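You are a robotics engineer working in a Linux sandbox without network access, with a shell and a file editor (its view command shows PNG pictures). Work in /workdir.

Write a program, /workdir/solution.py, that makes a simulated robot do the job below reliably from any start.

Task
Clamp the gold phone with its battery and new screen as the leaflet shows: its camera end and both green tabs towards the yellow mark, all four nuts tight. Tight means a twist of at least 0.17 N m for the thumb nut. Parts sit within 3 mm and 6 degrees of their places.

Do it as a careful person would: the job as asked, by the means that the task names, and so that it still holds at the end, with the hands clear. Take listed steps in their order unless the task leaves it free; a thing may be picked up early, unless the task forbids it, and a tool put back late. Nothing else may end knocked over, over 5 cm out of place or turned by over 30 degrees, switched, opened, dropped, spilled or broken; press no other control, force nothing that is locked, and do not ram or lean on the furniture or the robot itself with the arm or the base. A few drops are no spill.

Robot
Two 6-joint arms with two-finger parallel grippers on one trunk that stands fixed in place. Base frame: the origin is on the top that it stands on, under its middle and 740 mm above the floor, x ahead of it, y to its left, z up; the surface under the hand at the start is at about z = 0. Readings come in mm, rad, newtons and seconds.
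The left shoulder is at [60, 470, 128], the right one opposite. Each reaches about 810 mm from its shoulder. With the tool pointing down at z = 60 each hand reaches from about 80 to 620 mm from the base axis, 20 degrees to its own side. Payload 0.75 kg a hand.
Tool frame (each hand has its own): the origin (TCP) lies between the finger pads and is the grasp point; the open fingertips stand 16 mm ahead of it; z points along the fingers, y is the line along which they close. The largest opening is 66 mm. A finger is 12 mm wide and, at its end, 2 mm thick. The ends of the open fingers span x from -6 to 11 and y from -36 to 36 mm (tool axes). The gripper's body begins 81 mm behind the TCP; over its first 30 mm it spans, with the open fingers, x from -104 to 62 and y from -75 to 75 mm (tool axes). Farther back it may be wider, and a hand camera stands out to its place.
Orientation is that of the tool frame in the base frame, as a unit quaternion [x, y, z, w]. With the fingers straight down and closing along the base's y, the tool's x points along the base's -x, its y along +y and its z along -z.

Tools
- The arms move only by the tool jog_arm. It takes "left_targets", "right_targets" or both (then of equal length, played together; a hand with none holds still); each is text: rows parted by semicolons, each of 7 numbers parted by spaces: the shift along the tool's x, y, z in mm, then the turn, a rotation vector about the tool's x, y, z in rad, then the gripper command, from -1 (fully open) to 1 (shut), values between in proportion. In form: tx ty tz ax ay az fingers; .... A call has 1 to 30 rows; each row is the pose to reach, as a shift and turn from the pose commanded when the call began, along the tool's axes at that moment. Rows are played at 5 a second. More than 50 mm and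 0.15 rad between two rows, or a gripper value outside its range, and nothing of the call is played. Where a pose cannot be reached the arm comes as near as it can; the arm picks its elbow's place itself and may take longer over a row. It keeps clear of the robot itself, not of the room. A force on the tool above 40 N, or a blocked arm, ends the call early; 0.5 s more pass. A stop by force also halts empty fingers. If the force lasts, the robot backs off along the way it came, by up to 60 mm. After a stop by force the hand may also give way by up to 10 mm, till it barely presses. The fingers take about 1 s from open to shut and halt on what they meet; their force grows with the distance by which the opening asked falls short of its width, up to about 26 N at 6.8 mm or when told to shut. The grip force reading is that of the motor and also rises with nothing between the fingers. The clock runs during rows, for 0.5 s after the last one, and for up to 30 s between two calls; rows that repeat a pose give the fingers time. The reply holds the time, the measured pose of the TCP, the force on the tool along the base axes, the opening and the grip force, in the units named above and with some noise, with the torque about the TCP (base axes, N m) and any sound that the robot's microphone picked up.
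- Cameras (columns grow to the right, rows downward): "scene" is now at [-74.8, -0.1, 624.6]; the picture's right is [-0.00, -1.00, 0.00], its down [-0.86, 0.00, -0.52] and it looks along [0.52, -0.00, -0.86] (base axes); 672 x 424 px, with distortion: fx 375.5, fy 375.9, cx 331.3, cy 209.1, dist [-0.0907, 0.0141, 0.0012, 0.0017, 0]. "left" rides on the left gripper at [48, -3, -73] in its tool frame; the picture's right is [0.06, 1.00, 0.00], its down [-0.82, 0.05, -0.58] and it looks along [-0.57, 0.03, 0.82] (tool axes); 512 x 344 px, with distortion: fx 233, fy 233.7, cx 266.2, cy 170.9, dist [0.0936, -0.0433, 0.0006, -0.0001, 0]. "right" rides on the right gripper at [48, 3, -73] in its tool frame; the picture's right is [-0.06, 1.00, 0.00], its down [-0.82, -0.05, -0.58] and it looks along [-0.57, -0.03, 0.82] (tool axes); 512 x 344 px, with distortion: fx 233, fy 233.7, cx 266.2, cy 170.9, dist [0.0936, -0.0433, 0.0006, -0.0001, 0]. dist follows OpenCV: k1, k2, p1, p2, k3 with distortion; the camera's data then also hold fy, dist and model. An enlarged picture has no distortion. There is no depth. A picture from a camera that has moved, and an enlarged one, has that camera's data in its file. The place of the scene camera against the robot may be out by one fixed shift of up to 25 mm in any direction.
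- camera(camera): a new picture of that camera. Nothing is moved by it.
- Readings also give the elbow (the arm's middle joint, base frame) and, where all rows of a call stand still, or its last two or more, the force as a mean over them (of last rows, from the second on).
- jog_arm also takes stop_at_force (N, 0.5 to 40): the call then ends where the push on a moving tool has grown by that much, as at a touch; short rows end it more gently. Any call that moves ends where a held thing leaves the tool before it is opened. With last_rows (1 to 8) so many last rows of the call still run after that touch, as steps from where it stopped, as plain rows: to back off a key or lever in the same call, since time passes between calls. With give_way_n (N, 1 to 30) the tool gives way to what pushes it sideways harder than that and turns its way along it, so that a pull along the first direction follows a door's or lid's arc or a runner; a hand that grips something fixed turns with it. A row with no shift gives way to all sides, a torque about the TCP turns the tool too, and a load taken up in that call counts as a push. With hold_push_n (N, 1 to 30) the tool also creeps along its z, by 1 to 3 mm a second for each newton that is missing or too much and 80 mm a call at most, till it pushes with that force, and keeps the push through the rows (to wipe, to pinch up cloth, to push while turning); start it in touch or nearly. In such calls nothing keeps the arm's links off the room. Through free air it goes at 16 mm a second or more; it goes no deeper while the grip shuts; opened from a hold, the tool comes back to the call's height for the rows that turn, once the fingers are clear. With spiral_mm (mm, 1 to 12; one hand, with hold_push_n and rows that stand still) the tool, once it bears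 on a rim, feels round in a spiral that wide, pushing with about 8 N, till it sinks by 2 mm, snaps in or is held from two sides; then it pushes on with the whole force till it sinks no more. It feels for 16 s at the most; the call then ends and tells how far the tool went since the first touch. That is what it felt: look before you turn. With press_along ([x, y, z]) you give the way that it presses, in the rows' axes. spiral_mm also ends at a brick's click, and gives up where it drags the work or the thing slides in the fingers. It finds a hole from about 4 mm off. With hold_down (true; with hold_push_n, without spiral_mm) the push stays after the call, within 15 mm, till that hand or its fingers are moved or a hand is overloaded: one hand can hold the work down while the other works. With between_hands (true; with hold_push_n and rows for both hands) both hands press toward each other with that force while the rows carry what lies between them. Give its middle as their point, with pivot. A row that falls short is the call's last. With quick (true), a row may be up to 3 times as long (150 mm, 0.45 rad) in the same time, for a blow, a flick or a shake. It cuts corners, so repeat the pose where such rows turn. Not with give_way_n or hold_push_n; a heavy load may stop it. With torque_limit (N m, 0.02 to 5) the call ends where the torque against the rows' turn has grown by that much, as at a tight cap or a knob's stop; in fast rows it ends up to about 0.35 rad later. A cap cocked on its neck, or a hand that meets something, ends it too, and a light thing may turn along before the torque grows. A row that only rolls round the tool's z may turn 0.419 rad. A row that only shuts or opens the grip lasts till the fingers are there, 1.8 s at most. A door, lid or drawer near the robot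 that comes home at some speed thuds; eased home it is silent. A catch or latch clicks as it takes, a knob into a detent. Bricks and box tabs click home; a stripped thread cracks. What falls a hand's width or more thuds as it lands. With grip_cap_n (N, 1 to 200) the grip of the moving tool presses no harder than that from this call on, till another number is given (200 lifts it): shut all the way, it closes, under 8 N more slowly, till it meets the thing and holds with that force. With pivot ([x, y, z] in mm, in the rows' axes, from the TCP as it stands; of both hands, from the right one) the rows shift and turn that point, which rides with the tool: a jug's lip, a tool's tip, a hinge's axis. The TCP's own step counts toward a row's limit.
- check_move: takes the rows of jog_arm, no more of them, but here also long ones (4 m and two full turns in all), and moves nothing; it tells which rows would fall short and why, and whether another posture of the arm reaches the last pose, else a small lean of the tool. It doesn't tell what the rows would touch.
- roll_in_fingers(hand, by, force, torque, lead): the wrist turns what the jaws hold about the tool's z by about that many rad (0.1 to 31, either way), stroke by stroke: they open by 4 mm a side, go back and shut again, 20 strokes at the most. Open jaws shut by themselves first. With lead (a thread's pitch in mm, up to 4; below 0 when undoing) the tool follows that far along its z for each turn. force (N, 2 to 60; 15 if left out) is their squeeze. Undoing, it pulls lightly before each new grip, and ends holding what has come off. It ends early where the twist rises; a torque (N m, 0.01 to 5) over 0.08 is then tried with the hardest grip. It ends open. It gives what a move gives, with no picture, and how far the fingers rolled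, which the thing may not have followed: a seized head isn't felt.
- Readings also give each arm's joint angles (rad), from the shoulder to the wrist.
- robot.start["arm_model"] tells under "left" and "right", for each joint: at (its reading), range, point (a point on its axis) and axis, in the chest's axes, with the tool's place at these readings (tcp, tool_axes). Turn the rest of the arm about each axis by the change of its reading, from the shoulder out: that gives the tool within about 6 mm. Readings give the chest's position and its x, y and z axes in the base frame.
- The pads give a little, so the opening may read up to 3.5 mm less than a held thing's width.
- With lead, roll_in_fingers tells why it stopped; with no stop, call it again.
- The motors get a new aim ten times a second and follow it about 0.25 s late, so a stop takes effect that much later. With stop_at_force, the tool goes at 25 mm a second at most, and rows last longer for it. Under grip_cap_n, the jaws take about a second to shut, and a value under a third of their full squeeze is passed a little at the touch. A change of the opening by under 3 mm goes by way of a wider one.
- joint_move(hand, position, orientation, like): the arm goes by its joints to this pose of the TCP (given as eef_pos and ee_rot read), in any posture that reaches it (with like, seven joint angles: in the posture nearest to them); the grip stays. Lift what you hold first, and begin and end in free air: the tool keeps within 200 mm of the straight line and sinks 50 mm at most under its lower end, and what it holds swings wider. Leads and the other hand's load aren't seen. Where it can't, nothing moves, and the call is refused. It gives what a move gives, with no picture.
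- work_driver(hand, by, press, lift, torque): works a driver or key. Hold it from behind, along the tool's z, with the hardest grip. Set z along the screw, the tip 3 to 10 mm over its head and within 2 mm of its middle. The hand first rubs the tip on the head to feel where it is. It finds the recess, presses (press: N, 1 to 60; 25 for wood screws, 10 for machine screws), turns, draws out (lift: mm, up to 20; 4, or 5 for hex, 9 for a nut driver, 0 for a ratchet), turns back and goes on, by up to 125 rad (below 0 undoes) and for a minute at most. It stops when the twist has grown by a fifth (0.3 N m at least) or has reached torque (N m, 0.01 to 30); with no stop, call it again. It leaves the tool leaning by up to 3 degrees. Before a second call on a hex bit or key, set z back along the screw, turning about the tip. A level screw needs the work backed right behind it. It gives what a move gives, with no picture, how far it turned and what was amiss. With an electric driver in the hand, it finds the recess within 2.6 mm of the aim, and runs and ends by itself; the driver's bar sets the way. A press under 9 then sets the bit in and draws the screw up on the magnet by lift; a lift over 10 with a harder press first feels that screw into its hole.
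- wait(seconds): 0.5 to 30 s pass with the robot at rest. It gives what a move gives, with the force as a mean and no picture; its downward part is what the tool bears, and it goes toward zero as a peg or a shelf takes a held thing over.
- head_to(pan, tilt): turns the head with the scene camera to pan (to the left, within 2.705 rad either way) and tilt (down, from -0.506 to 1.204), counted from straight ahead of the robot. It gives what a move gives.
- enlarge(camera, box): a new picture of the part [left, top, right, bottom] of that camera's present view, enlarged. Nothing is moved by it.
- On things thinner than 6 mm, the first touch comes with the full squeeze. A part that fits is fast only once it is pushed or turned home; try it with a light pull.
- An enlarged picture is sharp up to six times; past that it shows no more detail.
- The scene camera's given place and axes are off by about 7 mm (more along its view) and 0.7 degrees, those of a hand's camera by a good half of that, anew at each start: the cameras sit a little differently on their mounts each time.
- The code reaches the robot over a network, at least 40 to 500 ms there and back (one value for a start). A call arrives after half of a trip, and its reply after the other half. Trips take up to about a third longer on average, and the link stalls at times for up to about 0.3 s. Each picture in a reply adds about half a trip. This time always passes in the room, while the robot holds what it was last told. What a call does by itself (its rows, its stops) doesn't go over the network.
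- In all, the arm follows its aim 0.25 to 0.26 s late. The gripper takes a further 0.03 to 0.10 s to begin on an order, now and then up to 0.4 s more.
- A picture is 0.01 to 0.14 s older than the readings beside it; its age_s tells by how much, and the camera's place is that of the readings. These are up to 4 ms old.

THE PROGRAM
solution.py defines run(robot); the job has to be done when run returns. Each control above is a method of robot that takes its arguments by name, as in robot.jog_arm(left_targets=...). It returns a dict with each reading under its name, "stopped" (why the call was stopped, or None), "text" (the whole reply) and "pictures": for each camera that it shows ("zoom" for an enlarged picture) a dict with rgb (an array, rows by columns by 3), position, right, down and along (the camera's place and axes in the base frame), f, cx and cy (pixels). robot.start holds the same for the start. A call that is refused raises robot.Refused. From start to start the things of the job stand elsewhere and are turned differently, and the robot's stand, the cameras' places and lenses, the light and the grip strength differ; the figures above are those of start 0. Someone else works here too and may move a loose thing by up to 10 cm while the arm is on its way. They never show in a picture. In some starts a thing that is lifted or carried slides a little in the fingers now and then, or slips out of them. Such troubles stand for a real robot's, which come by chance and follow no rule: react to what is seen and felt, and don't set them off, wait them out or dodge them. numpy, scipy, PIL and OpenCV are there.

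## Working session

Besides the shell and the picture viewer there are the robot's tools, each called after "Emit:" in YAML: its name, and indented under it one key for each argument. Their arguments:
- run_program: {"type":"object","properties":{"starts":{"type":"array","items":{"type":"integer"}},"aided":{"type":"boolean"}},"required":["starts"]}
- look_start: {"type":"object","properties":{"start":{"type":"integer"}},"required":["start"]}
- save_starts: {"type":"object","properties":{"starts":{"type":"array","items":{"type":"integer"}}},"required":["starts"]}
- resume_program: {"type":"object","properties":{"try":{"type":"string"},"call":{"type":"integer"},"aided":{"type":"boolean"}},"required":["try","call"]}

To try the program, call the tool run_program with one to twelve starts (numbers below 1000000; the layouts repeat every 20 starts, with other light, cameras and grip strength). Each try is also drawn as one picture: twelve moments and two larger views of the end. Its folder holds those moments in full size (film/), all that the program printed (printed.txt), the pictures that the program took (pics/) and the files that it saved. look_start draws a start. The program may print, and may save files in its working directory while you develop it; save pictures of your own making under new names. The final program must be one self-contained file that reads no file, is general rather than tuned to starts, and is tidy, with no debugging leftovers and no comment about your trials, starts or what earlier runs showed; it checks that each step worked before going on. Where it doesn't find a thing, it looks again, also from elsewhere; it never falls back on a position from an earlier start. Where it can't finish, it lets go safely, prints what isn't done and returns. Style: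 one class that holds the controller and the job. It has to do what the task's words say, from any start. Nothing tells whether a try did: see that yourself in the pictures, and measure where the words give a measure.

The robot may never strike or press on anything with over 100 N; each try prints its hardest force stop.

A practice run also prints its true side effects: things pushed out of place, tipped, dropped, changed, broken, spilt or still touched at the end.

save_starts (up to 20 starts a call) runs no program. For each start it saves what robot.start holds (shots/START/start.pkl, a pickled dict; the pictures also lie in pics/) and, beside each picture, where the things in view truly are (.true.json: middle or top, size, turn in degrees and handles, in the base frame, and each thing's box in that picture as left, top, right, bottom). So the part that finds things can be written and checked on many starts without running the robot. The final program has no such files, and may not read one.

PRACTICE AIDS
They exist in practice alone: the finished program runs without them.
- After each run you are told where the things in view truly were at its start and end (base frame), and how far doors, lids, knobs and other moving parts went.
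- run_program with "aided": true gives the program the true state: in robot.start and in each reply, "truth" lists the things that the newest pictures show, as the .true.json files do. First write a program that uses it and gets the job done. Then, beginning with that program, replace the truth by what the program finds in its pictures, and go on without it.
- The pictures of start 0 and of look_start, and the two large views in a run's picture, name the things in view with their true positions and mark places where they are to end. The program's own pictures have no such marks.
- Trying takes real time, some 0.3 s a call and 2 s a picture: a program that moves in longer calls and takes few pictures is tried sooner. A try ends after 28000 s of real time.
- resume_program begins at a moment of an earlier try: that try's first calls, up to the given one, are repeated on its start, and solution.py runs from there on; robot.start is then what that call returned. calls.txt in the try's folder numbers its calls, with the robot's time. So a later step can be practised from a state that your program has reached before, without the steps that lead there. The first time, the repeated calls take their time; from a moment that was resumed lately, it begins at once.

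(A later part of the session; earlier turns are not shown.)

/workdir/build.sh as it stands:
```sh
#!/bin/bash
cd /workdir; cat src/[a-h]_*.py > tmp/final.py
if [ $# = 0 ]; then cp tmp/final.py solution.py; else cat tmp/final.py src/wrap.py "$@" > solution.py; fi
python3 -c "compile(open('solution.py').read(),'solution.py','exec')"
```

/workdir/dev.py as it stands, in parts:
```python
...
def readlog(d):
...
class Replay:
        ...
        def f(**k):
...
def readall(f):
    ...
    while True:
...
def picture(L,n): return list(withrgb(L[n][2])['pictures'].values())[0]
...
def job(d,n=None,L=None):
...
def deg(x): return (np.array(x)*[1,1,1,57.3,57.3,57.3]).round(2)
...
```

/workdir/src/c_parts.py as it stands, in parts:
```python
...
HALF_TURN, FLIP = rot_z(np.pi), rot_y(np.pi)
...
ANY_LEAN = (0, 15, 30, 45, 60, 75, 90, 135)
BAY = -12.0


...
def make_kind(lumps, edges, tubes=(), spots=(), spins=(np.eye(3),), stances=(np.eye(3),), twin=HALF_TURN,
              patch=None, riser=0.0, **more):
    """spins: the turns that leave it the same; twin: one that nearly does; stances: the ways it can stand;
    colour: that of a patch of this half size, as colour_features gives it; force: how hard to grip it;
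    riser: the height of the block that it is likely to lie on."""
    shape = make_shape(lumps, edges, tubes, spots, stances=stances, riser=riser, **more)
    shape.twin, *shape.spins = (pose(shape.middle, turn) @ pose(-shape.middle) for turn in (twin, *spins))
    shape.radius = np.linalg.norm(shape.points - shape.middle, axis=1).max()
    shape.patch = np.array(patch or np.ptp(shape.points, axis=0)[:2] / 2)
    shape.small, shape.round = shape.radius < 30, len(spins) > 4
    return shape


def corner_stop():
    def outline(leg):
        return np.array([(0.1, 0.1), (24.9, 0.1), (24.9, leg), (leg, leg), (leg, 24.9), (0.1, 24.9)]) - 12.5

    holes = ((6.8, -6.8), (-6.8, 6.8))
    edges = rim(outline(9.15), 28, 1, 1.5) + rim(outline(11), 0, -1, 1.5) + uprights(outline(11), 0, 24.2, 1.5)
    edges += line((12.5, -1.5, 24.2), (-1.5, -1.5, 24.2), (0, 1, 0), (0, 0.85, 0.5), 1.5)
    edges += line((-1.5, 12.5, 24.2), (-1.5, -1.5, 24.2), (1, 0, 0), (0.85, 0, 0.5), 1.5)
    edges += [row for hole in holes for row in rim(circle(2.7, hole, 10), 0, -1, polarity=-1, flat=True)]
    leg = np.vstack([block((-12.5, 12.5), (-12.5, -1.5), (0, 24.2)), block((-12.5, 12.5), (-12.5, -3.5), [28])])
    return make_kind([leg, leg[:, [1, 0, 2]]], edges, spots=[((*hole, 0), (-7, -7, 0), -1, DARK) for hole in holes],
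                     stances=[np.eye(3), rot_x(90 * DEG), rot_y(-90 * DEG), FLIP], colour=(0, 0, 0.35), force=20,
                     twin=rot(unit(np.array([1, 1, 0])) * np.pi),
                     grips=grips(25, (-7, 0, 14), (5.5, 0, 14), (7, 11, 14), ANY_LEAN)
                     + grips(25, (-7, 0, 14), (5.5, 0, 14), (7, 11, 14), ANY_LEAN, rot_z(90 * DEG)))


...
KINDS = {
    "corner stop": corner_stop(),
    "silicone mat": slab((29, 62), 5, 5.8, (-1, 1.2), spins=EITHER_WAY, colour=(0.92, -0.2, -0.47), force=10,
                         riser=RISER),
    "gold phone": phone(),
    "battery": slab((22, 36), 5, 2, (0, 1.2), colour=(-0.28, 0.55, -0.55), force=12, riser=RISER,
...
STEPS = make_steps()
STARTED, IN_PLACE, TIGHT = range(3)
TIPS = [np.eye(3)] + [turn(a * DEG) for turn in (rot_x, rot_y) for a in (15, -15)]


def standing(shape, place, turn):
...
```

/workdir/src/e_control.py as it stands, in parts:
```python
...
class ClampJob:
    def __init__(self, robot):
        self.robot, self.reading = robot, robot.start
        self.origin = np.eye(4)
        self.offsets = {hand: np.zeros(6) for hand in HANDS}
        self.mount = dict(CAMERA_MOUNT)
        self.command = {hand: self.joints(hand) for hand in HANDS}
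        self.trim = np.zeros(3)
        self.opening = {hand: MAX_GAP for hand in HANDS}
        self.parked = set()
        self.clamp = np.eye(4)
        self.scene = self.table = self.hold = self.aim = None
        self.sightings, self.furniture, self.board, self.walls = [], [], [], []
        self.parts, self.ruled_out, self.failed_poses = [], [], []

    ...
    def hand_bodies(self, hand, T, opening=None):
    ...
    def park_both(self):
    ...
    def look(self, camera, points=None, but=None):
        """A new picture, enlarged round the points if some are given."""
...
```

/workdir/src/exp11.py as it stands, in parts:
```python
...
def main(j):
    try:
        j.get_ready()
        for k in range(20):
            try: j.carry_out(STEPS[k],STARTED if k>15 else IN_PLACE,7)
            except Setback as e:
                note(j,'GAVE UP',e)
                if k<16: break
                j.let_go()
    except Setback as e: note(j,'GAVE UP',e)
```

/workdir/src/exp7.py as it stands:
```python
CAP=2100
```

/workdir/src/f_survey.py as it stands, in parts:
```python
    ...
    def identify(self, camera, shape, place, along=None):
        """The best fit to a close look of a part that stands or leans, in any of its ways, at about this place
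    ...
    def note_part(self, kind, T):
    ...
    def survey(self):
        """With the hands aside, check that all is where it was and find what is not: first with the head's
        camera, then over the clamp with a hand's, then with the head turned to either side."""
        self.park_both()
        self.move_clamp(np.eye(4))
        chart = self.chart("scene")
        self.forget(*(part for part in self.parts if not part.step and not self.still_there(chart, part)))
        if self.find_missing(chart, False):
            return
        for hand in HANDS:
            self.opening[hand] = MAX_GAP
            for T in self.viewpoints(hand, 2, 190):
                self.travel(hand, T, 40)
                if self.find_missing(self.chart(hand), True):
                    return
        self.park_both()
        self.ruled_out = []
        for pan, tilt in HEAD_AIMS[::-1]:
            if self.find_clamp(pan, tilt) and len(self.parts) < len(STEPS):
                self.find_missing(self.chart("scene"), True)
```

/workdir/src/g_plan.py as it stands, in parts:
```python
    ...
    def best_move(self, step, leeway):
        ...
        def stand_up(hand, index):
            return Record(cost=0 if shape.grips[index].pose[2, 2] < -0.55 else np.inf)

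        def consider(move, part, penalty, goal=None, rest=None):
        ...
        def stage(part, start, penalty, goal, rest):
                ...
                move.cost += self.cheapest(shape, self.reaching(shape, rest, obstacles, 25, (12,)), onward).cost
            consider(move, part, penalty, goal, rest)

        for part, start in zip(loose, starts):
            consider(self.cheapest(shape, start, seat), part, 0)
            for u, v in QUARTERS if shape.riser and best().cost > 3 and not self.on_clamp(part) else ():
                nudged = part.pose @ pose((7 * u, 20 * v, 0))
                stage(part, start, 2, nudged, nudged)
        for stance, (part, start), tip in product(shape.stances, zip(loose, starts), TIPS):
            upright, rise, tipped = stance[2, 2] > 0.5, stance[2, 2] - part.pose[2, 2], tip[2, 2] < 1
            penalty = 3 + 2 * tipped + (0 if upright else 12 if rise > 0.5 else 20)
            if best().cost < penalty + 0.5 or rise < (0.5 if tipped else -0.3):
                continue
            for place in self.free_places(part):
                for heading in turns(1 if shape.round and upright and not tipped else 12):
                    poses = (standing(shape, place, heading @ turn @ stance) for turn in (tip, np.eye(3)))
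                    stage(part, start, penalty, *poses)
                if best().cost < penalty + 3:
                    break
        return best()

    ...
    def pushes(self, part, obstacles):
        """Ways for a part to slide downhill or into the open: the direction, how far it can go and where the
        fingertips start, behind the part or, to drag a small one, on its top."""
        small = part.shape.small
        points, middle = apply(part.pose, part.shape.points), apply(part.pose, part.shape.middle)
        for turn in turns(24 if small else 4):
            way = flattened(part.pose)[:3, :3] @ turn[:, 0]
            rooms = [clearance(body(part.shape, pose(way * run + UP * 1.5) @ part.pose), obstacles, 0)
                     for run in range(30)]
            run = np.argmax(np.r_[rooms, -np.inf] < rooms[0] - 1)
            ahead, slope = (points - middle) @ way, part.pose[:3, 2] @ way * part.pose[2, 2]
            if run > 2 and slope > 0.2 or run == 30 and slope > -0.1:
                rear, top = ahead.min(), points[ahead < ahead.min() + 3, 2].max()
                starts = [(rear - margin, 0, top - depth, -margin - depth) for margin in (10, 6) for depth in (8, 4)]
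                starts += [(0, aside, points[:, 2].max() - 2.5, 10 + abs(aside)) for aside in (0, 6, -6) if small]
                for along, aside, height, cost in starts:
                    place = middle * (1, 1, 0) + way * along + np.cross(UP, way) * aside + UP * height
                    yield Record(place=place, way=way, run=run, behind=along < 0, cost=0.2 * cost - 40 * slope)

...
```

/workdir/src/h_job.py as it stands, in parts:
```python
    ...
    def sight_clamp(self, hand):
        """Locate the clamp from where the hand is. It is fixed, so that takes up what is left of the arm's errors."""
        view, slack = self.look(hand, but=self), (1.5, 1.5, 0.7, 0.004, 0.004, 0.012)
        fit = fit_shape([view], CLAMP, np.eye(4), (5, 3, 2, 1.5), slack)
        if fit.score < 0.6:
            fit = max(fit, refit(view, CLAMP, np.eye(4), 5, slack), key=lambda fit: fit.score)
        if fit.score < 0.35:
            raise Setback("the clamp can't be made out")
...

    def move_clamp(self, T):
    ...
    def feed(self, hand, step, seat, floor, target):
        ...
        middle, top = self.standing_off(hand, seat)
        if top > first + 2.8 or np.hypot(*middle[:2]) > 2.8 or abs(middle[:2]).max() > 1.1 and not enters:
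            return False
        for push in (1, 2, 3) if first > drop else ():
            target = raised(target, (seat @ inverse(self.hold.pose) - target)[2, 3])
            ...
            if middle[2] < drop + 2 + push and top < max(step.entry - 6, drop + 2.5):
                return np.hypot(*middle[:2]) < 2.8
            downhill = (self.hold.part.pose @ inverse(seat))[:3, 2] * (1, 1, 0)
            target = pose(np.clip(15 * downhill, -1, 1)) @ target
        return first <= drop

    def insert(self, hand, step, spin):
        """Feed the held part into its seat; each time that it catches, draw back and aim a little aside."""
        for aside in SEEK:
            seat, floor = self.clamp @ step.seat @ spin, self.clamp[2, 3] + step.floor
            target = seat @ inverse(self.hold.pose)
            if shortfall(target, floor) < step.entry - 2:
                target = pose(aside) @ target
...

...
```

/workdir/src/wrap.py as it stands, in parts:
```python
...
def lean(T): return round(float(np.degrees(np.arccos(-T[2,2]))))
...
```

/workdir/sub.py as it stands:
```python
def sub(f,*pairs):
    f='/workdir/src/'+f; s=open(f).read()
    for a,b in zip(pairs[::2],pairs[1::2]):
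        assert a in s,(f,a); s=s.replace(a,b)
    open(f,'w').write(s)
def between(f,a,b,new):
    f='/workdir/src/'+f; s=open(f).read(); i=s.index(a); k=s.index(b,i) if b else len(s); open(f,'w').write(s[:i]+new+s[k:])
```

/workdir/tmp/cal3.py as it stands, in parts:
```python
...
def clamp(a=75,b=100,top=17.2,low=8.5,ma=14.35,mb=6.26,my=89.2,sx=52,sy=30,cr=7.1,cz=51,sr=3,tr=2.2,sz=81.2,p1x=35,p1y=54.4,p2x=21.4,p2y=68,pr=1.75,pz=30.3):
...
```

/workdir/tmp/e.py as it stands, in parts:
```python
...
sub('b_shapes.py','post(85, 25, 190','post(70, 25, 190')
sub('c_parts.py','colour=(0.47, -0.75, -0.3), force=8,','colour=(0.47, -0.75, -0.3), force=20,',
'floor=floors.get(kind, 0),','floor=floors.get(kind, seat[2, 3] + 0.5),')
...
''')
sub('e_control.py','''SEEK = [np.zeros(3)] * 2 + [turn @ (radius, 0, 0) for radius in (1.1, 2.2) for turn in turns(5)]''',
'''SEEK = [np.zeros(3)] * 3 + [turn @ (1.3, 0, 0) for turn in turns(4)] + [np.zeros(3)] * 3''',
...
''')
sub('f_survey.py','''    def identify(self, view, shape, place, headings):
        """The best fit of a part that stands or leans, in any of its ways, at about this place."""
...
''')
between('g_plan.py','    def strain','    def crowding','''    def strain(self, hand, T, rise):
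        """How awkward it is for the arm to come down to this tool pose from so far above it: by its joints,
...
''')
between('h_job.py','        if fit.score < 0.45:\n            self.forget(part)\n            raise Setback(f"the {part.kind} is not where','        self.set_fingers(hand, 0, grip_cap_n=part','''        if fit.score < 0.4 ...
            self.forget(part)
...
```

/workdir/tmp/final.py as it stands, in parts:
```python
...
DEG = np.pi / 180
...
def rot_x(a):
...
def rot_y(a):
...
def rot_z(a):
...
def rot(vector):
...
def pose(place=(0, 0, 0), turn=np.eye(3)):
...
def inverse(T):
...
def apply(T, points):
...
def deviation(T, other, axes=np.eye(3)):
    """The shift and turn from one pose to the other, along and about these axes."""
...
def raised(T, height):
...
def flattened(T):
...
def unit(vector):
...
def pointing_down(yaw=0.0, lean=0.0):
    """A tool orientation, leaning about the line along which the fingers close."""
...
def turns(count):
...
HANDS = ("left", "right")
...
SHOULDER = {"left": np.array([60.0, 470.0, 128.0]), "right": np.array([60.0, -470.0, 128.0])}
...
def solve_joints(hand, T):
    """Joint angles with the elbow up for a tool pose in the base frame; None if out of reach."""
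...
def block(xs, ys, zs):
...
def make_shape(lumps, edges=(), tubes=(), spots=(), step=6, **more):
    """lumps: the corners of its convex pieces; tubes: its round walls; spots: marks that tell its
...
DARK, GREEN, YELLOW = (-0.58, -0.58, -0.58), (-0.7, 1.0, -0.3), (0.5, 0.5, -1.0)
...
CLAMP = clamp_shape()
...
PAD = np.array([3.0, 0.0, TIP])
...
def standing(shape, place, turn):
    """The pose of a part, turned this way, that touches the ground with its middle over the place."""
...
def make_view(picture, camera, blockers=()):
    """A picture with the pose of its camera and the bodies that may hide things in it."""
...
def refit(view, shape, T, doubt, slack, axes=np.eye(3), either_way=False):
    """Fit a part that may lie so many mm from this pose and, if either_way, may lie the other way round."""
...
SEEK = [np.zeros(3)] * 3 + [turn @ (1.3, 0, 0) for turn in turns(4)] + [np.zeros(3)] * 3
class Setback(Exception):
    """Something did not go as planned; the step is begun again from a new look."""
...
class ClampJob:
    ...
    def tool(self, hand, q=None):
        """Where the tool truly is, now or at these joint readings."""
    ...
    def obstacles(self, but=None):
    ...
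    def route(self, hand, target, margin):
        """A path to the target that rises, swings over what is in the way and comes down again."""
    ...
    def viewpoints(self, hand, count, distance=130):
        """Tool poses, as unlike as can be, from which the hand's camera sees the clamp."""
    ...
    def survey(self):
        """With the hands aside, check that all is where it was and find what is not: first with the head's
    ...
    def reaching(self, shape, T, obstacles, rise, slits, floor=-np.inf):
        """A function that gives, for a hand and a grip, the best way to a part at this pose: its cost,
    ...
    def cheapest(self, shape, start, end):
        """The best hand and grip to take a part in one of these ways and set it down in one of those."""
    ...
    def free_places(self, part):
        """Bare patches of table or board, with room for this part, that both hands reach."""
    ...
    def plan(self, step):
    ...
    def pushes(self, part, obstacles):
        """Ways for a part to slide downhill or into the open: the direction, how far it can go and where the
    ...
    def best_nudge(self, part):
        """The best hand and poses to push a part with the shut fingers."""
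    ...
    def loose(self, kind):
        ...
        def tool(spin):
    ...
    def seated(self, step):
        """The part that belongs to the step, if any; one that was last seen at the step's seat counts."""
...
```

View /workdir/tmp/a.png

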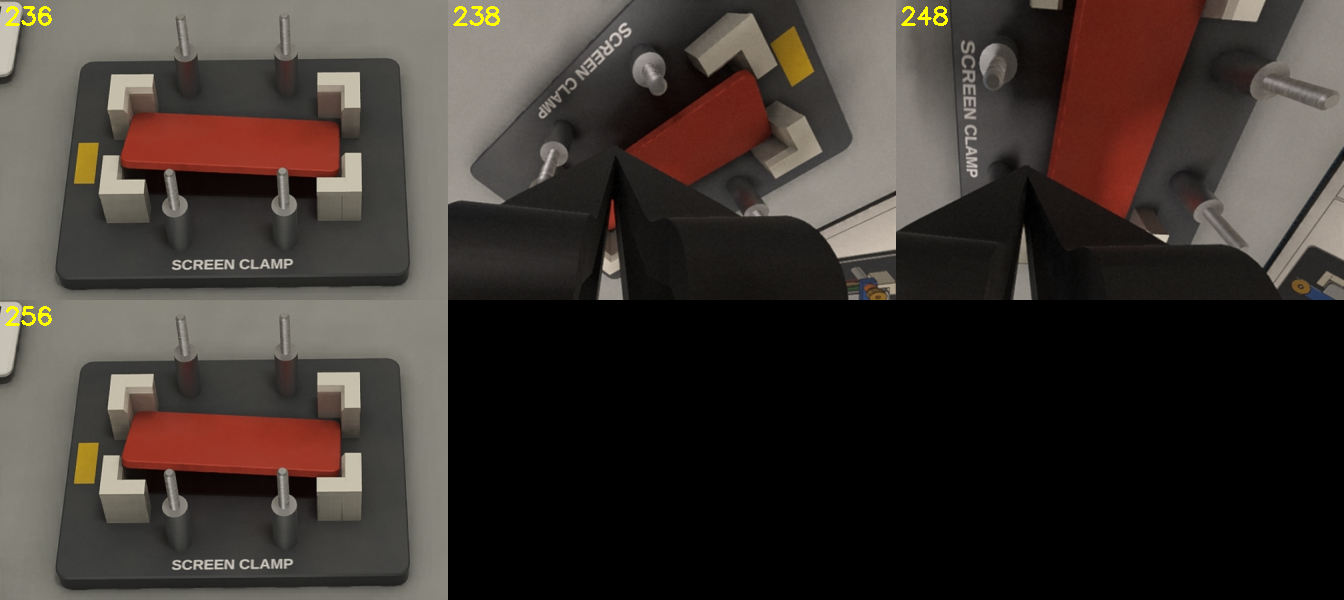

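```bash
cd /workdir && python3 - <<'E'
from dev import *
d='runs/027_start61'; L=readlog(d)
j=job(d,236,L)
part=j.loose('silicone mat')[0]
F=[f for f in readall(d+'/fits.pkl') if f[0]==238][0]; part.pose=F[3]
print(part.pose)
P=apply(part.pose,block((-29,29),(-62,62),(0,5))); print(P.round(1))
for p in j.pushes(part,j.obstacles(part)): print(p)
m=j.best_nudge(part); print(m.cost,apply(m.start,PAD),apply(m.end,PAD),m.start[:3,2])
for n in list(range(239,243))+list(range(249,253)):
    r=L[n][2]; j.reading=r
    for h in HANDS:
        if h+'_targets' in L[n][1]: print(n,h,apply(j.tool(h),PAD),r[h+'_wrist_force'])
E
```

```text
[[ 0.9   0.04  0.43 -3.  ]
 [-0.01  1.   -0.06  0.29]
 [-0.43  0.05  0.9  37.37]
 [ 0.    0.    0.    1.  ]]
[[-31.5 -61.2  47. ]
 [-29.3 -61.5  51.5]
 [-26.9  62.6  52.6]
 [-24.7  62.3  57.2]
 [ 20.9 -62.   22.1]
 [ 23.  -62.3  26.6]
 [ 25.5  61.8  27.7]
 [ 27.6  61.5  32.2]]
namespace(place=array([-40.3 ,   0.75,  45.35]), way=array([ 1.  , -0.02,  0.  ]), run=np.int64(3), behind=np.True_, cost=np.float64(-19.078779649907947))
namespace(place=array([-40.3 ,   0.75,  49.35]), way=array([ 1.  , -0.02,  0.  ]), run=np.int64(3), behind=np.True_, cost=np.float64(-18.278779649907946))
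namespace(place=array([-36.3 ,   0.69,  45.35]), way=array([ 1.  , -0.02,  0.  ]), run=np.int64(3), behind=np.True_, cost=np.float64(-18.278779649907946))
namespace(place=array([-36.3 ,   0.69,  49.35]), way=array([ 1.  , -0.02,  0.  ]), run=np.int64(3), behind=np.True_, cost=np.float64(-17.47877964990795))
-19.071676303311982 [-40.3    0.75  45.35] [-34.09   0.65  45.35] [ 0. -0. -1.]
239 left [-41.65   2.65  69.48] [-2.8, 5.2, -1.5]
240 left [-40.7    0.68  54.79] [-0.3, 0.4, -0.2]
241 left [-32.58   0.01  45.27] [2.0, -3.8, 0.4]
242 left [-32.78  -0.25  91.48] [0.0, 0.5, -0.8]
249 left [-37.94   2.06  69.68] [-0.7, 2.7, -0.4]
250 left [-39.69   2.54  54.56] [-2.1, 3.0, -1.4]
251 left [-30.26   3.29  44.73] [-2.7, 4.8, -0.6]
252 left [-30.47   2.72  88.45] [4.5, -7.6, 0.9]
```

```bash
cd /workdir && python3 - <<'E'
from sub import *
sub('g_plan.py','''            if run > 2 and slope > 0.2 or run == 30 and slope > -0.1:
''','''            if slope > 0.2 or run == 30 and slope > -0.1:
''','''Record(place=place, way=way, run=run, behind''','''Record(place=place, way=way, run=run + 5, behind''')
E
./sum.sh 27 64 133 183 | cut -c1-100 | awk '{printf "%s; ", $0}' | cut -c1-2600; python3 - <<'E'
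from dev import *
d='runs/027_start64'; L=readlog(d); j=job(d,155,L)
print()
for n in (131,136,183): print([(apply(j.origin,x['centre']).round(),x['tilt']) for x in L[n][2]['truth'] if x['name']=='corner stop'])
print([(n,L[n][0],L[n][1].get('camera')) for n in range(133,156) if L[n][2].get('pictures')])
E
python3 -m tmp.pp 27 64 137 147 148 150 151 152
```

```text
133 SETBACK in advance dropped; 134 fingers 0 gap 0.7 force 0.2; 138 sight corner stop score 0.13 n 19 [-5.4 -1.2 -3.5 3.5 -0.4 -0.2]; 139 ident scene corner stop [376. 98. 37.] up 0.84 merit 0.37; 140 ident scene corner stop [488. -312. 20.] up 0.0 merit 0.28; 141 ident scene corner stop [489. -270. 20.] up -0.0 merit 0.31; 142 ident scene corner stop [226. -313. 26.] up 0.48 merit 0.25; 143 ident scene corner stop [220. -265. 22.] up 1.0 merit 0.13; 144 ident scene corner stop [226. -67. 27.] up 0.88 merit 0.23; 145 ident scene corner stop [214. -122. 21.] up -0.83 merit 0.26; 148 sight corner stop score 0.06 n 9 [0. 0.3 0. -0.1 -0.2 -0.7]; 149 ident left corner stop [382. 95. 32.] up 0.01 merit 0.47; 150 ident left corner stop [306. 77. 66.] up -1.0 merit 0.36; 151 ident left corner stop [326. -10. 33.] up 1.0 merit 0.44; 152 ident left corner stop [480. -280. 22.] up 1.0 merit 0.22; 153 ident left corner stop [479. -244. 22.] up 1.0 merit 0.29; 154 ident left corner stop [355. -305. 22.] up 1.0 merit 0.38; 155 ident left corner stop [345. -293. 25.] up -0.98 merit 0.38; 155 SURVEY 20; 155 PLAN 2 corner stop left cost 26.83 at [392. 106. 32.] tilt 89 lean 14 75 [123. -92. 12.]; 157 sight corner stop score 0.41 n 42 [-1.6 2.9 2.4 -0.8 2.4 -0.2]; 158 ident left corner stop [378. 100. 32.] up 0.0 merit 0.39; 158 SETBACK in advance the corner stop is not where it was; 162 sight corner stop score 0.17 n 23 [-5.3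 -2.7 -3.9 4. -0.2 -0.3]; 163 ident scene corner stop [375. 99. 38.] up 0.93 merit 0.28; 164 ident scene corner stop [488. -312. 20.] up -0.0 merit 0.28; 165 ident scene corner stop [489. -270. 20.] up -0.0 merit 0.3; 166 ident scene corner stop [226. -313. 26.] up 0.48 merit 0.24; 167 ident scene corner stop [220. -264. 22.] up 1.0 merit 0.15; 168 ident scene corner stop [226. -67. 27.] up 0.88 merit 0.22; 169 ident scene corner stop [214. -117. 21.] up -0.84 merit 0.27; 172 sight corner stop score 0.14 n 19 [1.6 1.6 -3.1 4.3 -0.5 -0.2]; 173 ident left corner stop [382. 96. 32.] up 0.01 merit 0.47; 174 ident left corner stop [306. 79. 66.] up -1.0 merit 0.39; 175 ident left corner stop [326. -9. 33.] up 1.0 merit 0.53; 176 ident left corner stop [351. -279. 27.] up 0.88 merit 0.35; 177 ident left corner stop [479. -279. 22.] up 1.0 merit 0.22; 178 ident left corner stop [479. -243. 22.] up 1.0 merit 0.28; 179 ident left corner stop [431. -280. 26.] up 0.88 merit 0.21; 179 SURVEY 20; 179 PLAN 2 corner stop left cost 1.58 at [326. -9. 19.] tilt 0 lean 0 0 seat; 182 sight corner stop score 0.25 n 17 [-0.5 1. 0. -0.2 -0.2 -0.2]; 183 ident left corner s

[(array([-180., -392.,   14.]), 0), (array([-24., -61.,  34.]), 0), (array([ 32., -61.,  34.]), 0), (array([-232., -132.,   38.]), 0)]
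[(array([-180., -392.,   14.]), 0), (array([-24., -61.,  34.]), 0), (array([ 32., -61.,  34.]), 0), (array([15., 48., 28.]), 90)]
[(array([-180., -392.,   14.]), 0), (array([-24., -61.,  34.]), 0), (array([ 32., -61.,  34.]), 0), (array([15., 48., 28.]), 90)]
[(137, 'camera', 'scene'), (138, 'enlarge', 'scene'), (139, 'enlarge', 'scene'), (140, 'enlarge', 'scene'), (141, 'enlarge', 'scene'), (142, 'enlarge', 'scene'), (143, 'enlarge', 'scene'), (144, 'enlarge', 'scene'), (145, 'enlarge', 'scene'), (147, 'camera', 'left'), (148, 'enlarge', 'left'), (149, 'enlarge', 'left'), (150, 'enlarge', 'left'), (151, 'enlarge', 'left'), (152, 'enlarge', 'left'), (153, 'enlarge', 'left'), (154, 'enlarge', 'left'), (155, 'enlarge', 'left')]
```

View /workdir/tmp/a.png

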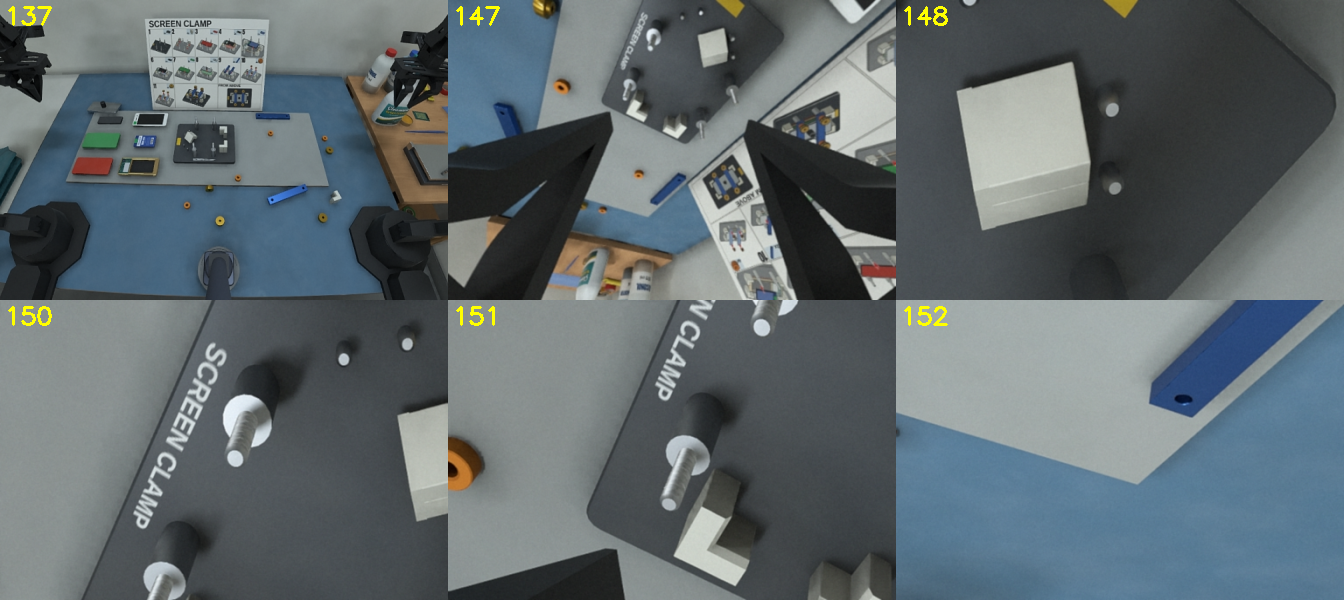

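```bash
cd /workdir && python3 - <<'E'
from sub import *
sub('c_parts.py','''    return make_kind([leg, leg[:, [1, 0, 2]]], edges, spots=[((*hole, 0), (-7, -7, 0), -1, DARK) for hole in holes],
                     stances=[np.eye(3), rot_x(90 * DEG), rot_y(-90 * DEG), FLIP], colour=(0, 0, 0.35), force=20,
                     twin=rot(unit(np.array([1, 1, 0])) * np.pi),
                     grips=grips(25, (-7, 0, 14), (5.5, 0, 14), (7, 11, 14), ANY_LEAN)
                     + grips(25, (-7, 0, 14), (5.5, 0, 14), (7, 11, 14), ANY_LEAN, rot_z(90 * DEG)))
''','''    ridge_up = rot_x(90 * DEG) @ rot_z(-135 * DEG)
    across = [grip for turn in turns(4)[:2] for grip in grips(25, (-7, 0, 14), (5.5, 0, 14), (7, 11, 14), ANY_LEAN, turn)]
    by_ridge = grips(28, (0, -14, 10), (4, 0, 4), (-3,), (0, 22, 45), ridge_up.T, 1)
    return make_kind([leg, leg[:, [1, 0, 2]]], edges, spots=[((*hole, 0), (-7, -7, 0), -1, DARK) for hole in holes],
                     stances=[np.eye(3), rot_x(90 * DEG), rot_y(-90 * DEG), FLIP, ridge_up], grips=across + by_ridge,
                     colour=(0, 0, 0.35), force=20, twin=rot(unit(np.array([1, 1, 0])) * np.pi))
''')
sub('e_control.py','''        self.clamp = np.eye(4)
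''','''        self.stand = self.clamp = np.eye(4)  # the clamp's pose as the head sees it, and as the working hand does
''')
sub('f_survey.py','''        self.park_both()
        self.move_clamp(np.eye(4))
        chart''','''        self.park_both()
        close = self.look("scene", apply(self.stand, block((-95, 95), (-120, 120), (0, 85))), self)
        fit = refit(close, CLAMP, self.stand, 15, (8, 8, 0.05, 0.0005, 0.0005, 0.06))
        self.stand = flattened(fit.pose) if fit.score > 0.5 else self.stand
        self.move_clamp(self.stand)
        chart''')
sub('h_job.py','''        """Locate the clamp from where the hand is. It is fixed, so that takes up what is left of the arm's errors."""''',
'''        """Locate the clamp from where the hand is, which takes up what is left of the arm's errors."""''',
'''CLAMP, np.eye(4), (5, 3, 2, 1.5), slack)''','''CLAMP, self.stand, (5, 3, 2, 1.5), slack)''',
'''refit(view, CLAMP, np.eye(4), 5, slack)''','''refit(view, CLAMP, self.stand, 5, slack)''')
E
python3 - <<'E'
from dev import *
s=KINDS['corner stop']; R=s.stances[4]; print(R@np.array([-1,-1,0]),R@np.array([0,0,1]))
for g in s.grips[-10::2]: print(apply(g.pose,PAD),g.pose[:3,2],g.pose[:3,1])
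d='runs/027_start64'; L=readlog(d)
for n,cam in ((139,'scene'),(149,'left')):
    j=job(d,n,L); j.hold=None; j.clamp=np.eye(4); j.parts=[p for p in j.parts if p.kind!='corner stop' or p.step or p.pose[1,3]<-300]
    T=j.scene.camera if cam=='scene' else j.tool(cam)@j.mount[cam]
    v=make_view(picture(L,n),T,j.obstacles()+([] if cam=='scene' else j.hand_bodies(cam,j.tool(cam))[:1])); j.look=lambda *a,**k:v
    eye=T[:3,3]; true=np.array([12,48,29.]); place=eye+(true-eye)*(eye[2]-15)/(eye[2]-29)+(2,-2,0)
    f,_=j.identify(cam,s,place); print(n,f.merit,apply(f.pose,s.middle),f.pose[2,:3])
j.parts=[p for p in j.parts if p.kind!='corner stop' or p.step]; j.note_part('corner stop',f.pose)
t=time.time(); m=j.plan(STEPS[2]); print(time.time()-t,m and (m.cost,m.hand,m.grip.width,m.goal,(m.part.pose@m.take.spin@m.grip.pose)[:3,2]))
E
```

```text
[-0.    0.    1.41] [ 0. -1.  0.]
[-7.07  1.59 14.  ] [-0.  1. -0.] [-0. -0. -1.]
[-3.86  0.48 14.  ] [ 0.39  0.92 -0.  ] [-0. -0. -1.]
[-2.12 -2.12 14.  ] [ 0.71  0.71 -0.  ] [-0. -0. -1.]
[ 0.48 -3.86 14.  ] [ 0.92  0.39 -0.  ] [-0. -0. -1.]
[ 1.59 -7.07 14.  ] [ 1.  0. -0.] [-0. -0. -1.]
139 0.9232069736829558 [11.01 47.9  27.5 ] [-0.71 -0.71  0.01]
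149 0.8705448815233388 [11.41 47.3  27.82] [-0.7  -0.71  0.01]
9.239616394042969 None
```

```bash
cd /workdir && cat > tmp/t7.py <<'E'
from dev import *
s=KINDS['corner stop']
d='runs/027_start64'; L=readlog(d); n=149; cam='left'
j=job(d,n,L); j.hold=None; j.clamp=np.eye(4); j.parts=[p for p in j.parts if p.kind!='corner stop' or p.step or p.pose[1,3]<-300]
T=j.tool(cam)@j.mount[cam]
v=make_view(picture(L,n),T,j.obstacles()+j.hand_bodies(cam,j.tool(cam))[:1]); j.look=lambda *a,**k:v
eye=T[:3,3]; true=np.array([12,48,29.]); place=eye+(true-eye)*(eye[2]-15)/(eye[2]-29)+(2,-2,0)
f,_=j.identify(cam,s,place); j.note_part('corner stop',f.pose); part=j.parts[-1]
start=j.reaching(s,part.pose,j.obstacles(part),25,(12,7))
print([[round(start(h,i).cost,1) for i in range(len(s.grips)-10,len(s.grips))] for h in HANDS])
pl=j.free_places(part); print(pl)
for st in s.stances[1:3]:
  for hd in turns(4):
    g=standing(s,pl[0],hd@st); e=j.reaching(s,g,j.obstacles(part),25,(10,)); print([round(e('left',i).cost,1) for i in range(len(s.grips)-10,len(s.grips))], j.cheapest(s,j.reaching(s,g,j.obstacles(part),25,(12,)),lambda h,i:Record(cost=0 if s.grips[i].pose[2,2]<-0.55 else np.inf)).cost)
t=time.time(); m=j.plan(STEPS[2]); print(time.time()-t,m and (m.cost,m.hand,m.grip.width,m.goal,(m.part.pose@m.take.spin@m.grip.pose)[:3,2]))
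t=time.time(); m=j.best_nudge(part); print(time.time()-t,m.cost)
E
python3 -m tmp.t7
```

```text
[[inf, inf, np.float64(1.4), inf, inf, inf, inf, inf, inf, inf], [inf, inf, inf, inf, inf, inf, inf, inf, inf, inf]]
[array([-237.35, -131.45,    0.  ]), array([-192.45,  -91.34,    0.  ]), array([-207.66,  -11.37,    0.  ])]
[inf, inf, inf, inf, inf, inf, inf, inf, inf, inf] inf
[inf, inf, inf, inf, inf, inf, inf, inf, inf, inf] inf
[inf, inf, inf, inf, inf, inf, inf, inf, inf, inf] inf
[inf, inf, inf, inf, inf, inf, inf, inf, inf, inf] inf
[inf, inf, inf, inf, inf, inf, inf, inf, inf, inf] inf
[inf, inf, inf, inf, inf, inf, inf, inf, inf, inf] inf
[inf, inf, inf, inf, inf, inf, inf, inf, inf, inf] inf
[inf, inf, inf, inf, inf, inf, inf, inf, inf, inf] inf
9.229344129562378 None
1.452505350112915 -3.8931745268990507
```

```bash
cd /workdir && python3 - <<'E'
from sub import *
sub('c_parts.py','''              patch=None, riser=0.0, **more):''','''              patch=None, riser=0.0, drops=(), **more):''',
'''    riser: the height of the block that it is likely to lie on."""
''','''    riser: the height of the block that it is likely to lie on; drops: pairs of a steep lean and the stance that
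    it falls into from there."""
''','''    shape.small, shape.round = shape.radius < 30, len(spins) > 4
''','''    shape.small, shape.round = shape.radius < 30, len(spins) > 4
    shape.landings = [(tip @ stance, stance) for stance, tip in product(stances, TIPS)] + list(drops)
''','''BAY = -12.0
''','''TIPS = [np.eye(3)] + [turn(a * DEG) for turn in (rot_x, rot_y) for a in (15, -15)]
BAY = -12.0
''','''STARTED, IN_PLACE, TIGHT = range(3)
TIPS = [np.eye(3)] + [turn(a * DEG) for turn in (rot_x, rot_y) for a in (15, -15)]
''','''STARTED, IN_PLACE, TIGHT = range(3)
''','''    ridge_up = rot_x(90 * DEG) @ rot_z(-135 * DEG)
    across = [grip for turn in turns(4)[:2] for grip in grips(25, (-7, 0, 14), (5.5, 0, 14), (7, 11, 14), ANY_LEAN, turn)]
    by_ridge = grips(28, (0, -14, 10), (4, 0, 4), (-3,), (0, 22, 45), ridge_up.T, 1)
''','''    lying, ridge_up = (rot_x(90 * DEG), rot_y(-90 * DEG)), rot_x(90 * DEG) @ rot_z(-135 * DEG)
    across = partial(grips, 25, (-7, 0, 14), (5.5, 0, 14), (7, 11, 14), ANY_LEAN)
    by_ridge = grips(28, (0, -14, 10), (4, 0, 4), (-3,), (40, 48), ridge_up.T, 1)
''','''                     stances=[np.eye(3), rot_x(90 * DEG), rot_y(-90 * DEG), FLIP, ridge_up], grips=across + by_ridge,
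                     colour=(0, 0, 0.35), force=20, twin=rot(unit(np.array([1, 1, 0])) * np.pi))
''','''                     stances=[np.eye(3), *lying, FLIP, ridge_up], grips=across() + across(rot_z(90 * DEG)) + by_ridge,
                     drops=[(stance @ rot_z(a * DEG), stance) for stance, a in zip(lying, (-42, 42))],
                     colour=(0, 0, 0.35), force=20, twin=rot(unit(np.array([1, 1, 0])) * np.pi))
''')
sub('g_plan.py','''        for stance, (part, start), tip in product(shape.stances, zip(loose, starts), TIPS):
            upright, rise, tipped = stance[2, 2] > 0.5, stance[2, 2] - part.pose[2, 2], tip[2, 2] < 1
''','''        for (lean, stance), (part, start) in product(shape.landings, zip(loose, starts)):
            upright, rise, tipped = stance[2, 2] > 0.5, stance[2, 2] - part.pose[2, 2], (lean != stance).any()
''','''rise < (0.5 if tipped else -0.3):''','''rise < (0.5 if tipped and upright else -0.3):''',
'''                    poses = (standing(shape, place, heading @ turn @ stance) for turn in (tip, np.eye(3)))
                    stage(part, start, penalty, *poses)
''','''                    stage(part, start, penalty, *(standing(shape, place, heading @ turn) for turn in (lean, stance)))
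''')
E
cat > tmp/t7.py <<'E'
from dev import *
s=KINDS['corner stop']
for a,b in s.landings[-2:]:
    g=standing(s,np.zeros(3),a); P=apply(g,s.points); print('low point',s.points[P[:,2].argmin()])
d='runs/027_start64'; L=readlog(d); n=149
for place,hd in (((12,48,20),None),((-100,-200,8),0.3),((60,-300,8),1.3),((-200,100,0),2.3),((0,0,20),0.),((0,0,20),1.57)):
    j=job(d,n,L); j.hold=None; j.clamp=np.eye(4); j.parts=[p for p in j.parts if p.kind!='corner stop' or p.step]
    j.note_part('corner stop',standing(s,np.array(place,float),rot_z(hd or 0.9)@s.stances[4])); part=j.parts[-1]
    t=time.time(); m=j.plan(STEPS[2]); print(round(time.time()-t),m and (m.cost,m.hand,m.grip.width,m.goal[:3,3],(m.part.pose@m.take.spin@m.grip.pose)[:3,2],(m.goal@m.grip.pose)[:3,2]),m is None and j.best_nudge(part).cost)
E
python3 -m tmp.t7
```

```text
low point [ 12.5 -12.5   0. ]
low point [-12.5  12.5   0. ]
23 None -3.5962906323957373
30 (np.float64(35.105369252246426), 'right', 28, array([-230.35, -119.33,   17.65]), array([ 0.71,  0.22, -0.67]), array([-0.61,  0.35, -0.71])) False
30 None -3.590007953091774
29 None -3.589851808802846
17 None -3.5933778111551273
10 (np.float64(35.56615632811226), 'left', 28, array([-185.45, -103.46,   17.65]), array([-0.  , -0.74, -0.67]), array([-0.61, -0.35, -0.71])) False
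```

```bash
cd /workdir && python3 - <<'E'
from sub import *
sub('c_parts.py','''(-3,), (40, 48), ridge_up.T, 1)''','''(-3,), (0, 20, 40, 48), ridge_up.T, 1)''',
'''    shape = make_shape(lumps, edges, tubes, spots, stances=stances, riser=riser, **more)''','''    shape = make_shape(lumps, edges, tubes, spots, stances=stances, riser=riser, drops=drops, **more)''')
sub('g_plan.py','''            return Record(cost=0 if shape.grips[index].pose[2, 2] < -0.55 else np.inf)
''','''            way = shape.grips[index].pose[:3, 2]
            droppable = any(lean[2] @ way < -0.55 for lean, _ in shape.drops)
            return Record(cost=0 if way[2] < -0.55 else 15 if droppable else np.inf)
''')
sub('h_job.py','''        if top > first + 2.8 or np.hypot(*middle[:2]) > 2.8 or abs(middle[:2]).max() > 1.1 and not enters:
            return False
''','''        astray = 2.8 if self.hold.part.shape.small else 6
        if top > first + 2.8 or np.hypot(*middle[:2]) > astray or abs(middle[:2]).max() > 1.1 and not enters:
            return False
''','''                return np.hypot(*middle[:2]) < 2.8
            downhill = (self.hold.part.pose @ inverse(seat))[:3, 2] * (1, 1, 0)
            target = pose(np.clip(15 * downhill, -1, 1)) @ target
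''','''                return np.hypot(*middle[:2]) < astray
            downhill, across = (self.hold.part.pose @ inverse(seat))[:3, 2], target[:3, 1]
            target = pose(np.clip(15 * downhill - 0.6 * across * (middle @ across), -1, 1) * (1, 1, 0)) @ target
''','''        for aside in SEEK:
            seat, floor = self.clamp @ step.seat @ spin, self.clamp[2, 3] + step.floor
            target = seat @ inverse(self.hold.pose)
            if shortfall''','''        limit = np.inf
        for aside in SEEK:
            seat, floor = self.clamp @ step.seat @ spin, self.clamp[2, 3] + step.floor
            target = seat @ inverse(self.hold.pose)
            strain = self.strain(hand, raised(target, step.lead_in), step.entry - step.lead_in)
            if strain > limit:
                raise Setback(f"the {step.kind} has turned too far in the fingers")
            limit = min(limit, strain + 1.5)
            if shortfall''')
E
python3 -m tmp.t7; cat tmp/mock.py | head -60
```

```text
low point [ 12.5 -12.5   0. ]
low point [-12.5  12.5   0. ]
13 (np.float64(42.74061795090778), 'left', 28, array([-195.53,   -4.37,    7.78]), array([ 0.,  0., -1.]), array([ 0., -0., -1.])) False
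14 (np.float64(41.68591677034974), 'right', 28, array([-249.47, -124.45,    7.78]), array([ 0.,  0., -1.]), array([ 0.,  0., -1.])) False
14 (np.float64(41.688537001351705), 'right', 28, array([-249.47, -124.45,    7.78]), array([ 0.,  0., -1.]), array([ 0.,  0., -1.])) False
13 (np.float64(41.68678425074209), 'left', 28, array([-219.78,  -18.37,    7.78]), array([ 0., -0., -1.]), array([ 0., -0., -1.])) False
13 (np.float64(41.703333494188854), 'left', 28, array([-219.78,  -18.37,    7.78]), array([-0., -0., -1.]), array([ 0., -0., -1.])) False
13 (np.float64(35.56615632811226), 'left', 28, array([-185.45, -103.46,   17.65]), array([-0.  , -0.74, -0.67]), array([-0.61, -0.35, -0.71])) False
# kinematic stand-in to exercise the control code offline: python3 -m tmp.mock RUNDIR [noise]
import os,sys
os.chdir('/workdir'); import dev, numpy as np, pickle
src=open('/workdir/solution.py').read(); d='/workdir/'+sys.argv[1]; noise=float(sys.argv[2]) if len(sys.argv)>2 else 0
L=dev.readlog(d); S=dev.readall(d+'/states.pkl'); s=S[0]
os.makedirs('tmp/smoke_start0',exist_ok=True); os.chdir('tmp/smoke_start0')
g={}; exec(compile(src,'solution.py','exec'),g); G=type('G',(),{k:staticmethod(v) if callable(v) else v for k,v in g.items() if not k.startswith('__')})
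rng=np.random.default_rng(0)
class Mock:
    class Refused(Exception): pass
    def __init__(m):
        m.start=dev.withrgb(L[0][2]); m.r=dict([r for _,_,r in L[:s[0]+1] if 'left_eef_pos' in r][-1]); m.cmd={h:G.forward(h,s[1]['command'][h]) for h in G.HANDS}; m.width=0; m.turn=0
    def put(m,h,T):
        m.cmd[h]=T; q=G.solve_joints(h,T); q=q+G.sag_and_play(q)[0]+rng.normal(0,1e-3*noise,6); T=G.forward(h,q)
        m.r=dict(m.r); m.r[h+'_eef_pos']=T[:3,3].tolist(); m.r[h+'_ee_rot']=G.Rotation.from_matrix(T[:3,:3]).as_quat().tolist(); m.r[h+'_joint angles']=np.insert(q,2,0).tolist(); m.r['stopped']=None; m.r['time_s']+=1.5; m.r['pictures']={}
    def joint_move(m,hand,position,orientation,like): m.put(hand,G.pose(position,G.Rotation.from_quat(orientation).as_matrix())); return m.r
    def jog_arm(m,**k):
        for h in G.HANDS:
            if h+'_targets' in k:
                rows=np.array([[float(x) for x in r.split()] for r in k[h+'_targets'].split(';')]); assert len(rows)<=30 and np.isfinite(rows).all()
                m.put(h,m.cmd[h]@G.twist(rows[-1,:6])); m.r[h+'_finger_gap']=max((1-rows[-1,6])*33,m.width-1); m.r[h+'_torque']=np.array([0,0,rng.uniform(0.2,0.45)])
                if 'torque_limit' in k and rng.random()<.4: m.r['stopped']='twist'
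        return m.r
R=Mock(); C=g['ClampJob']; j=C(g['Logged'](R)); g['restore'](j,s[1]); j.reading=R.r
def sight(j,cam,part,doubt,slack,**k):
    T=part.pose
    if part.step and part.step.lead_in: T=j.clamp@part.step.seat
    return G.Record(pose=G.pose(rng.normal(0,0.5*noise,3))@T,score=0.9,merit=0.9,count=99)
C.sight=sight; C.sight_clamp=lambda j,h:None; C.get_ready=lambda j:None; C.survey=lambda j:j.park_both()
_p=C.pick; C.pick=lambda j,m:(setattr(R,'width',m.grip.width),_p(j,m))
_g=C.grip_nut; C.grip_nut=lambda j,h,n:(setattr(R,'width',24),_g(j,h,n))
g['main'](j); print(j.robot.n,j.reading['time_s'])
```

```bash
cd /workdir && ./build.sh src/exp7.py && python3 -m tmp.mock runs/021_start17 1 | tail -3; python3 -m tmp.smoke runs/024_start0 | tail -3; tail -3 tmp/smoke_start0/dev.txt; cat tmp/mock2.py | tail -12; cat tmp/smoke.py | tail
```

```text
The phone is clamped and all four nuts are tight.
362 654.8
[20 51s 0.1m] CAL left True 8 [ 0.   -0.09  0.57  4.42 -0.54 -1.03] [ 5.  -4.5 -7.8 -0.1 -0.1 -0.3] [360.93  39.38  -1.13]
[37 105s 0.2m] CAL right True 16 [ 0.92  0.27 -0.33 -2.81 -0.51  0.29] [ 0.1 -1.3 -4.1 -0.  -0.2  0.2] [374.7   49.39  -0.54]

[20 51s 0.1m] CAL left True 8 [ 0.   -0.09  0.57  4.42 -0.54 -1.03] [ 5.  -4.5 -7.8 -0.1 -0.1 -0.3] [360.93  39.38  -1.13]
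[37 105s 0.2m] CAL right True 16 [ 0.92  0.27 -0.33 -2.81 -0.51  0.29] [ 0.1 -1.3 -4.1 -0.  -0.2  0.2] [374.7   49.39  -0.54]
                if 'torque_limit' in k and rng.random()<.4: m.r['stopped']='twist'
        return m.r
R=Mock(); C=g['ClampJob']; j=C(g['Logged'](R)); g['restore'](j,s[1]); j.reading=R.r
def sight(j,cam,part,doubt,slack,**k):
    T=part.pose
    if part.step and part.step.lead_in: T=j.clamp@part.step.seat
    return G.Record(pose=G.pose(rng.normal(0,0.5*noise,3))@T,score=0.9,merit=0.9,count=99)
C.sight=sight; C.sight_clamp=lambda j,h:None; C.get_ready=lambda j:None; C.survey=lambda j:j.park_both()
_p=C.pick; C.pick=lambda j,m:(setattr(R,'width',m.grip.width),_p(j,m))
p=j.loose('silicone mat')[0]; old=p.pose; p.pose=G.standing(p.shape,np.array([-6,0,20.]),G.rot_y(33*G.DEG)); print(j.nudge(p)); p.pose=old
_r=C.release; C.release=lambda j,*a:(setattr(R,'width',0),_r(j,*a))
g['main'](j); g['DEV'].flush(); print([l[:60] for l in open('dev.txt') if 'DROP' in l or 'GAVE' in l or 'NUDGE' in l])
# crude stand-in robot: replays a log's pictures by nearest call of the same name, to exercise code paths offline
import os,sys
os.chdir('/workdir'); import dev
src=open('/workdir/solution.py').read(); d='/workdir/'+sys.argv[1]; R=dev.Replay(d)
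os.makedirs('tmp/smoke_start0',exist_ok=True); os.chdir('tmp/smoke_start0')
g={}; exec(compile(src,'solution.py','exec'),g)
try: g['run'](R)
except dev.EndOfLog as e: print('end of log',e)
print(open('dev.txt').read()[-900:])
```

```bash
cd /workdir && cat > tmp/t8.py <<'E'
from dev import *
for d,n in (('runs/027_start60',334),('runs/027_start71',304),('runs/027_start63',134)):
    L=readlog(d); j=job(d,n,L); j.hold=None; j.table=None; j.stand=np.eye(4)
    k=[k for k in range(n,0,-1) if L[k][0]=='camera' and L[k][1]['camera']=='scene'][0]
    j.parts=[p for p in j.parts if p.step or p.kind not in('foam pad',)]
    def look(camera,points=None,but=None):
        kk=k if points is None or d[-2:]!='60' else n
        return make_view(picture(L,kk),j.scene.camera,j.obstacles(but))
    j.look=look; j.park_both=lambda:None; j.travel=lambda *a:1/0
    t=time.time(); j.survey(); print(d,len(j.parts),deg(deviation(np.eye(4),j.stand)),[(w.low,w.high) for w in j.walls][0],time.time()-t,[j.seated(s) is not None for s in STEPS[:10]])
    for h in HANDS:
        q=solve_joints(h,pose(SHOULDER[h]+(270,0,130),pointing_down())); print(len(j.viewpoints(h,2,190)),j.route(h,j.tool(h,q),25) is not None,end=' ')
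    if d[-2:]=='63':
        t=time.time(); m=j.plan(STEPS[3]); print(time.time()-t,m.cost,m.hand,(m.part.pose@m.take.spin@m.grip.pose)[:3,2],m.goal[:3,2:])
E
python3 -m tmp.t8; sed -i 's/else IN_PLACE,7)/else IN_PLACE,9)/' src/exp11.py; ./build.sh src/exp11.py; python3 -m tmp.mock2 runs/021_start17 1 | tail -3 | cut -c1-300
```

```text
runs/027_start60 20 [ 0.05 -0.17  0.    0.    0.   -0.02] (array([-447., -907.,    0.]), array([ 371., -607.,  290.])) 1.5750761032104492 [True, True, True, True, True, True, True, True, True, False]
2 True 2 True runs/027_start71 20 [-4.56  5.48  0.    0.    0.   -2.45] (array([-438., -907.,    0.]), array([ 374., -607.,  290.])) 1.4229073524475098 [True, True, True, True, False, False, False, False, False, False]
2 True 2 True runs/027_start63 20 [0.73 0.77 0.   0.   0.   0.13] (array([-393., -904.,    0.]), array([ 377., -604.,  290.])) 1.417896032333374 [True, True, True, False, False, False, False, False, False, False]
2 True 2 True 9.712817430496216 26.86259433665949 right [ 0.01 -0.01 -1.  ] [[  -0.87 -178.43]
 [   0.5    70.27]
 [   0.     12.5 ]]
Trying again: dropped.
Trying again: dropped.
['[5 119s 0.0m] NUDGE silicone mat True [-6.89 -0.35 35.11] [0', '[41 173s 0.0m] DROP 2 [30. 61. 88.]\n', '[83 236s 0.1m] DROP 3 [-23.  60.  90.]\n', '[170 367s 0.1m] DROP 8 [-2.  4. 83.]\n', '[228 454s 0.2m] DROP 11 [ 3. 26. 91.]\n', '[272 520s 0.2m] DROP 13 [ 33. -34.  94.]\n', '[314 583s 0.3m] DR
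```

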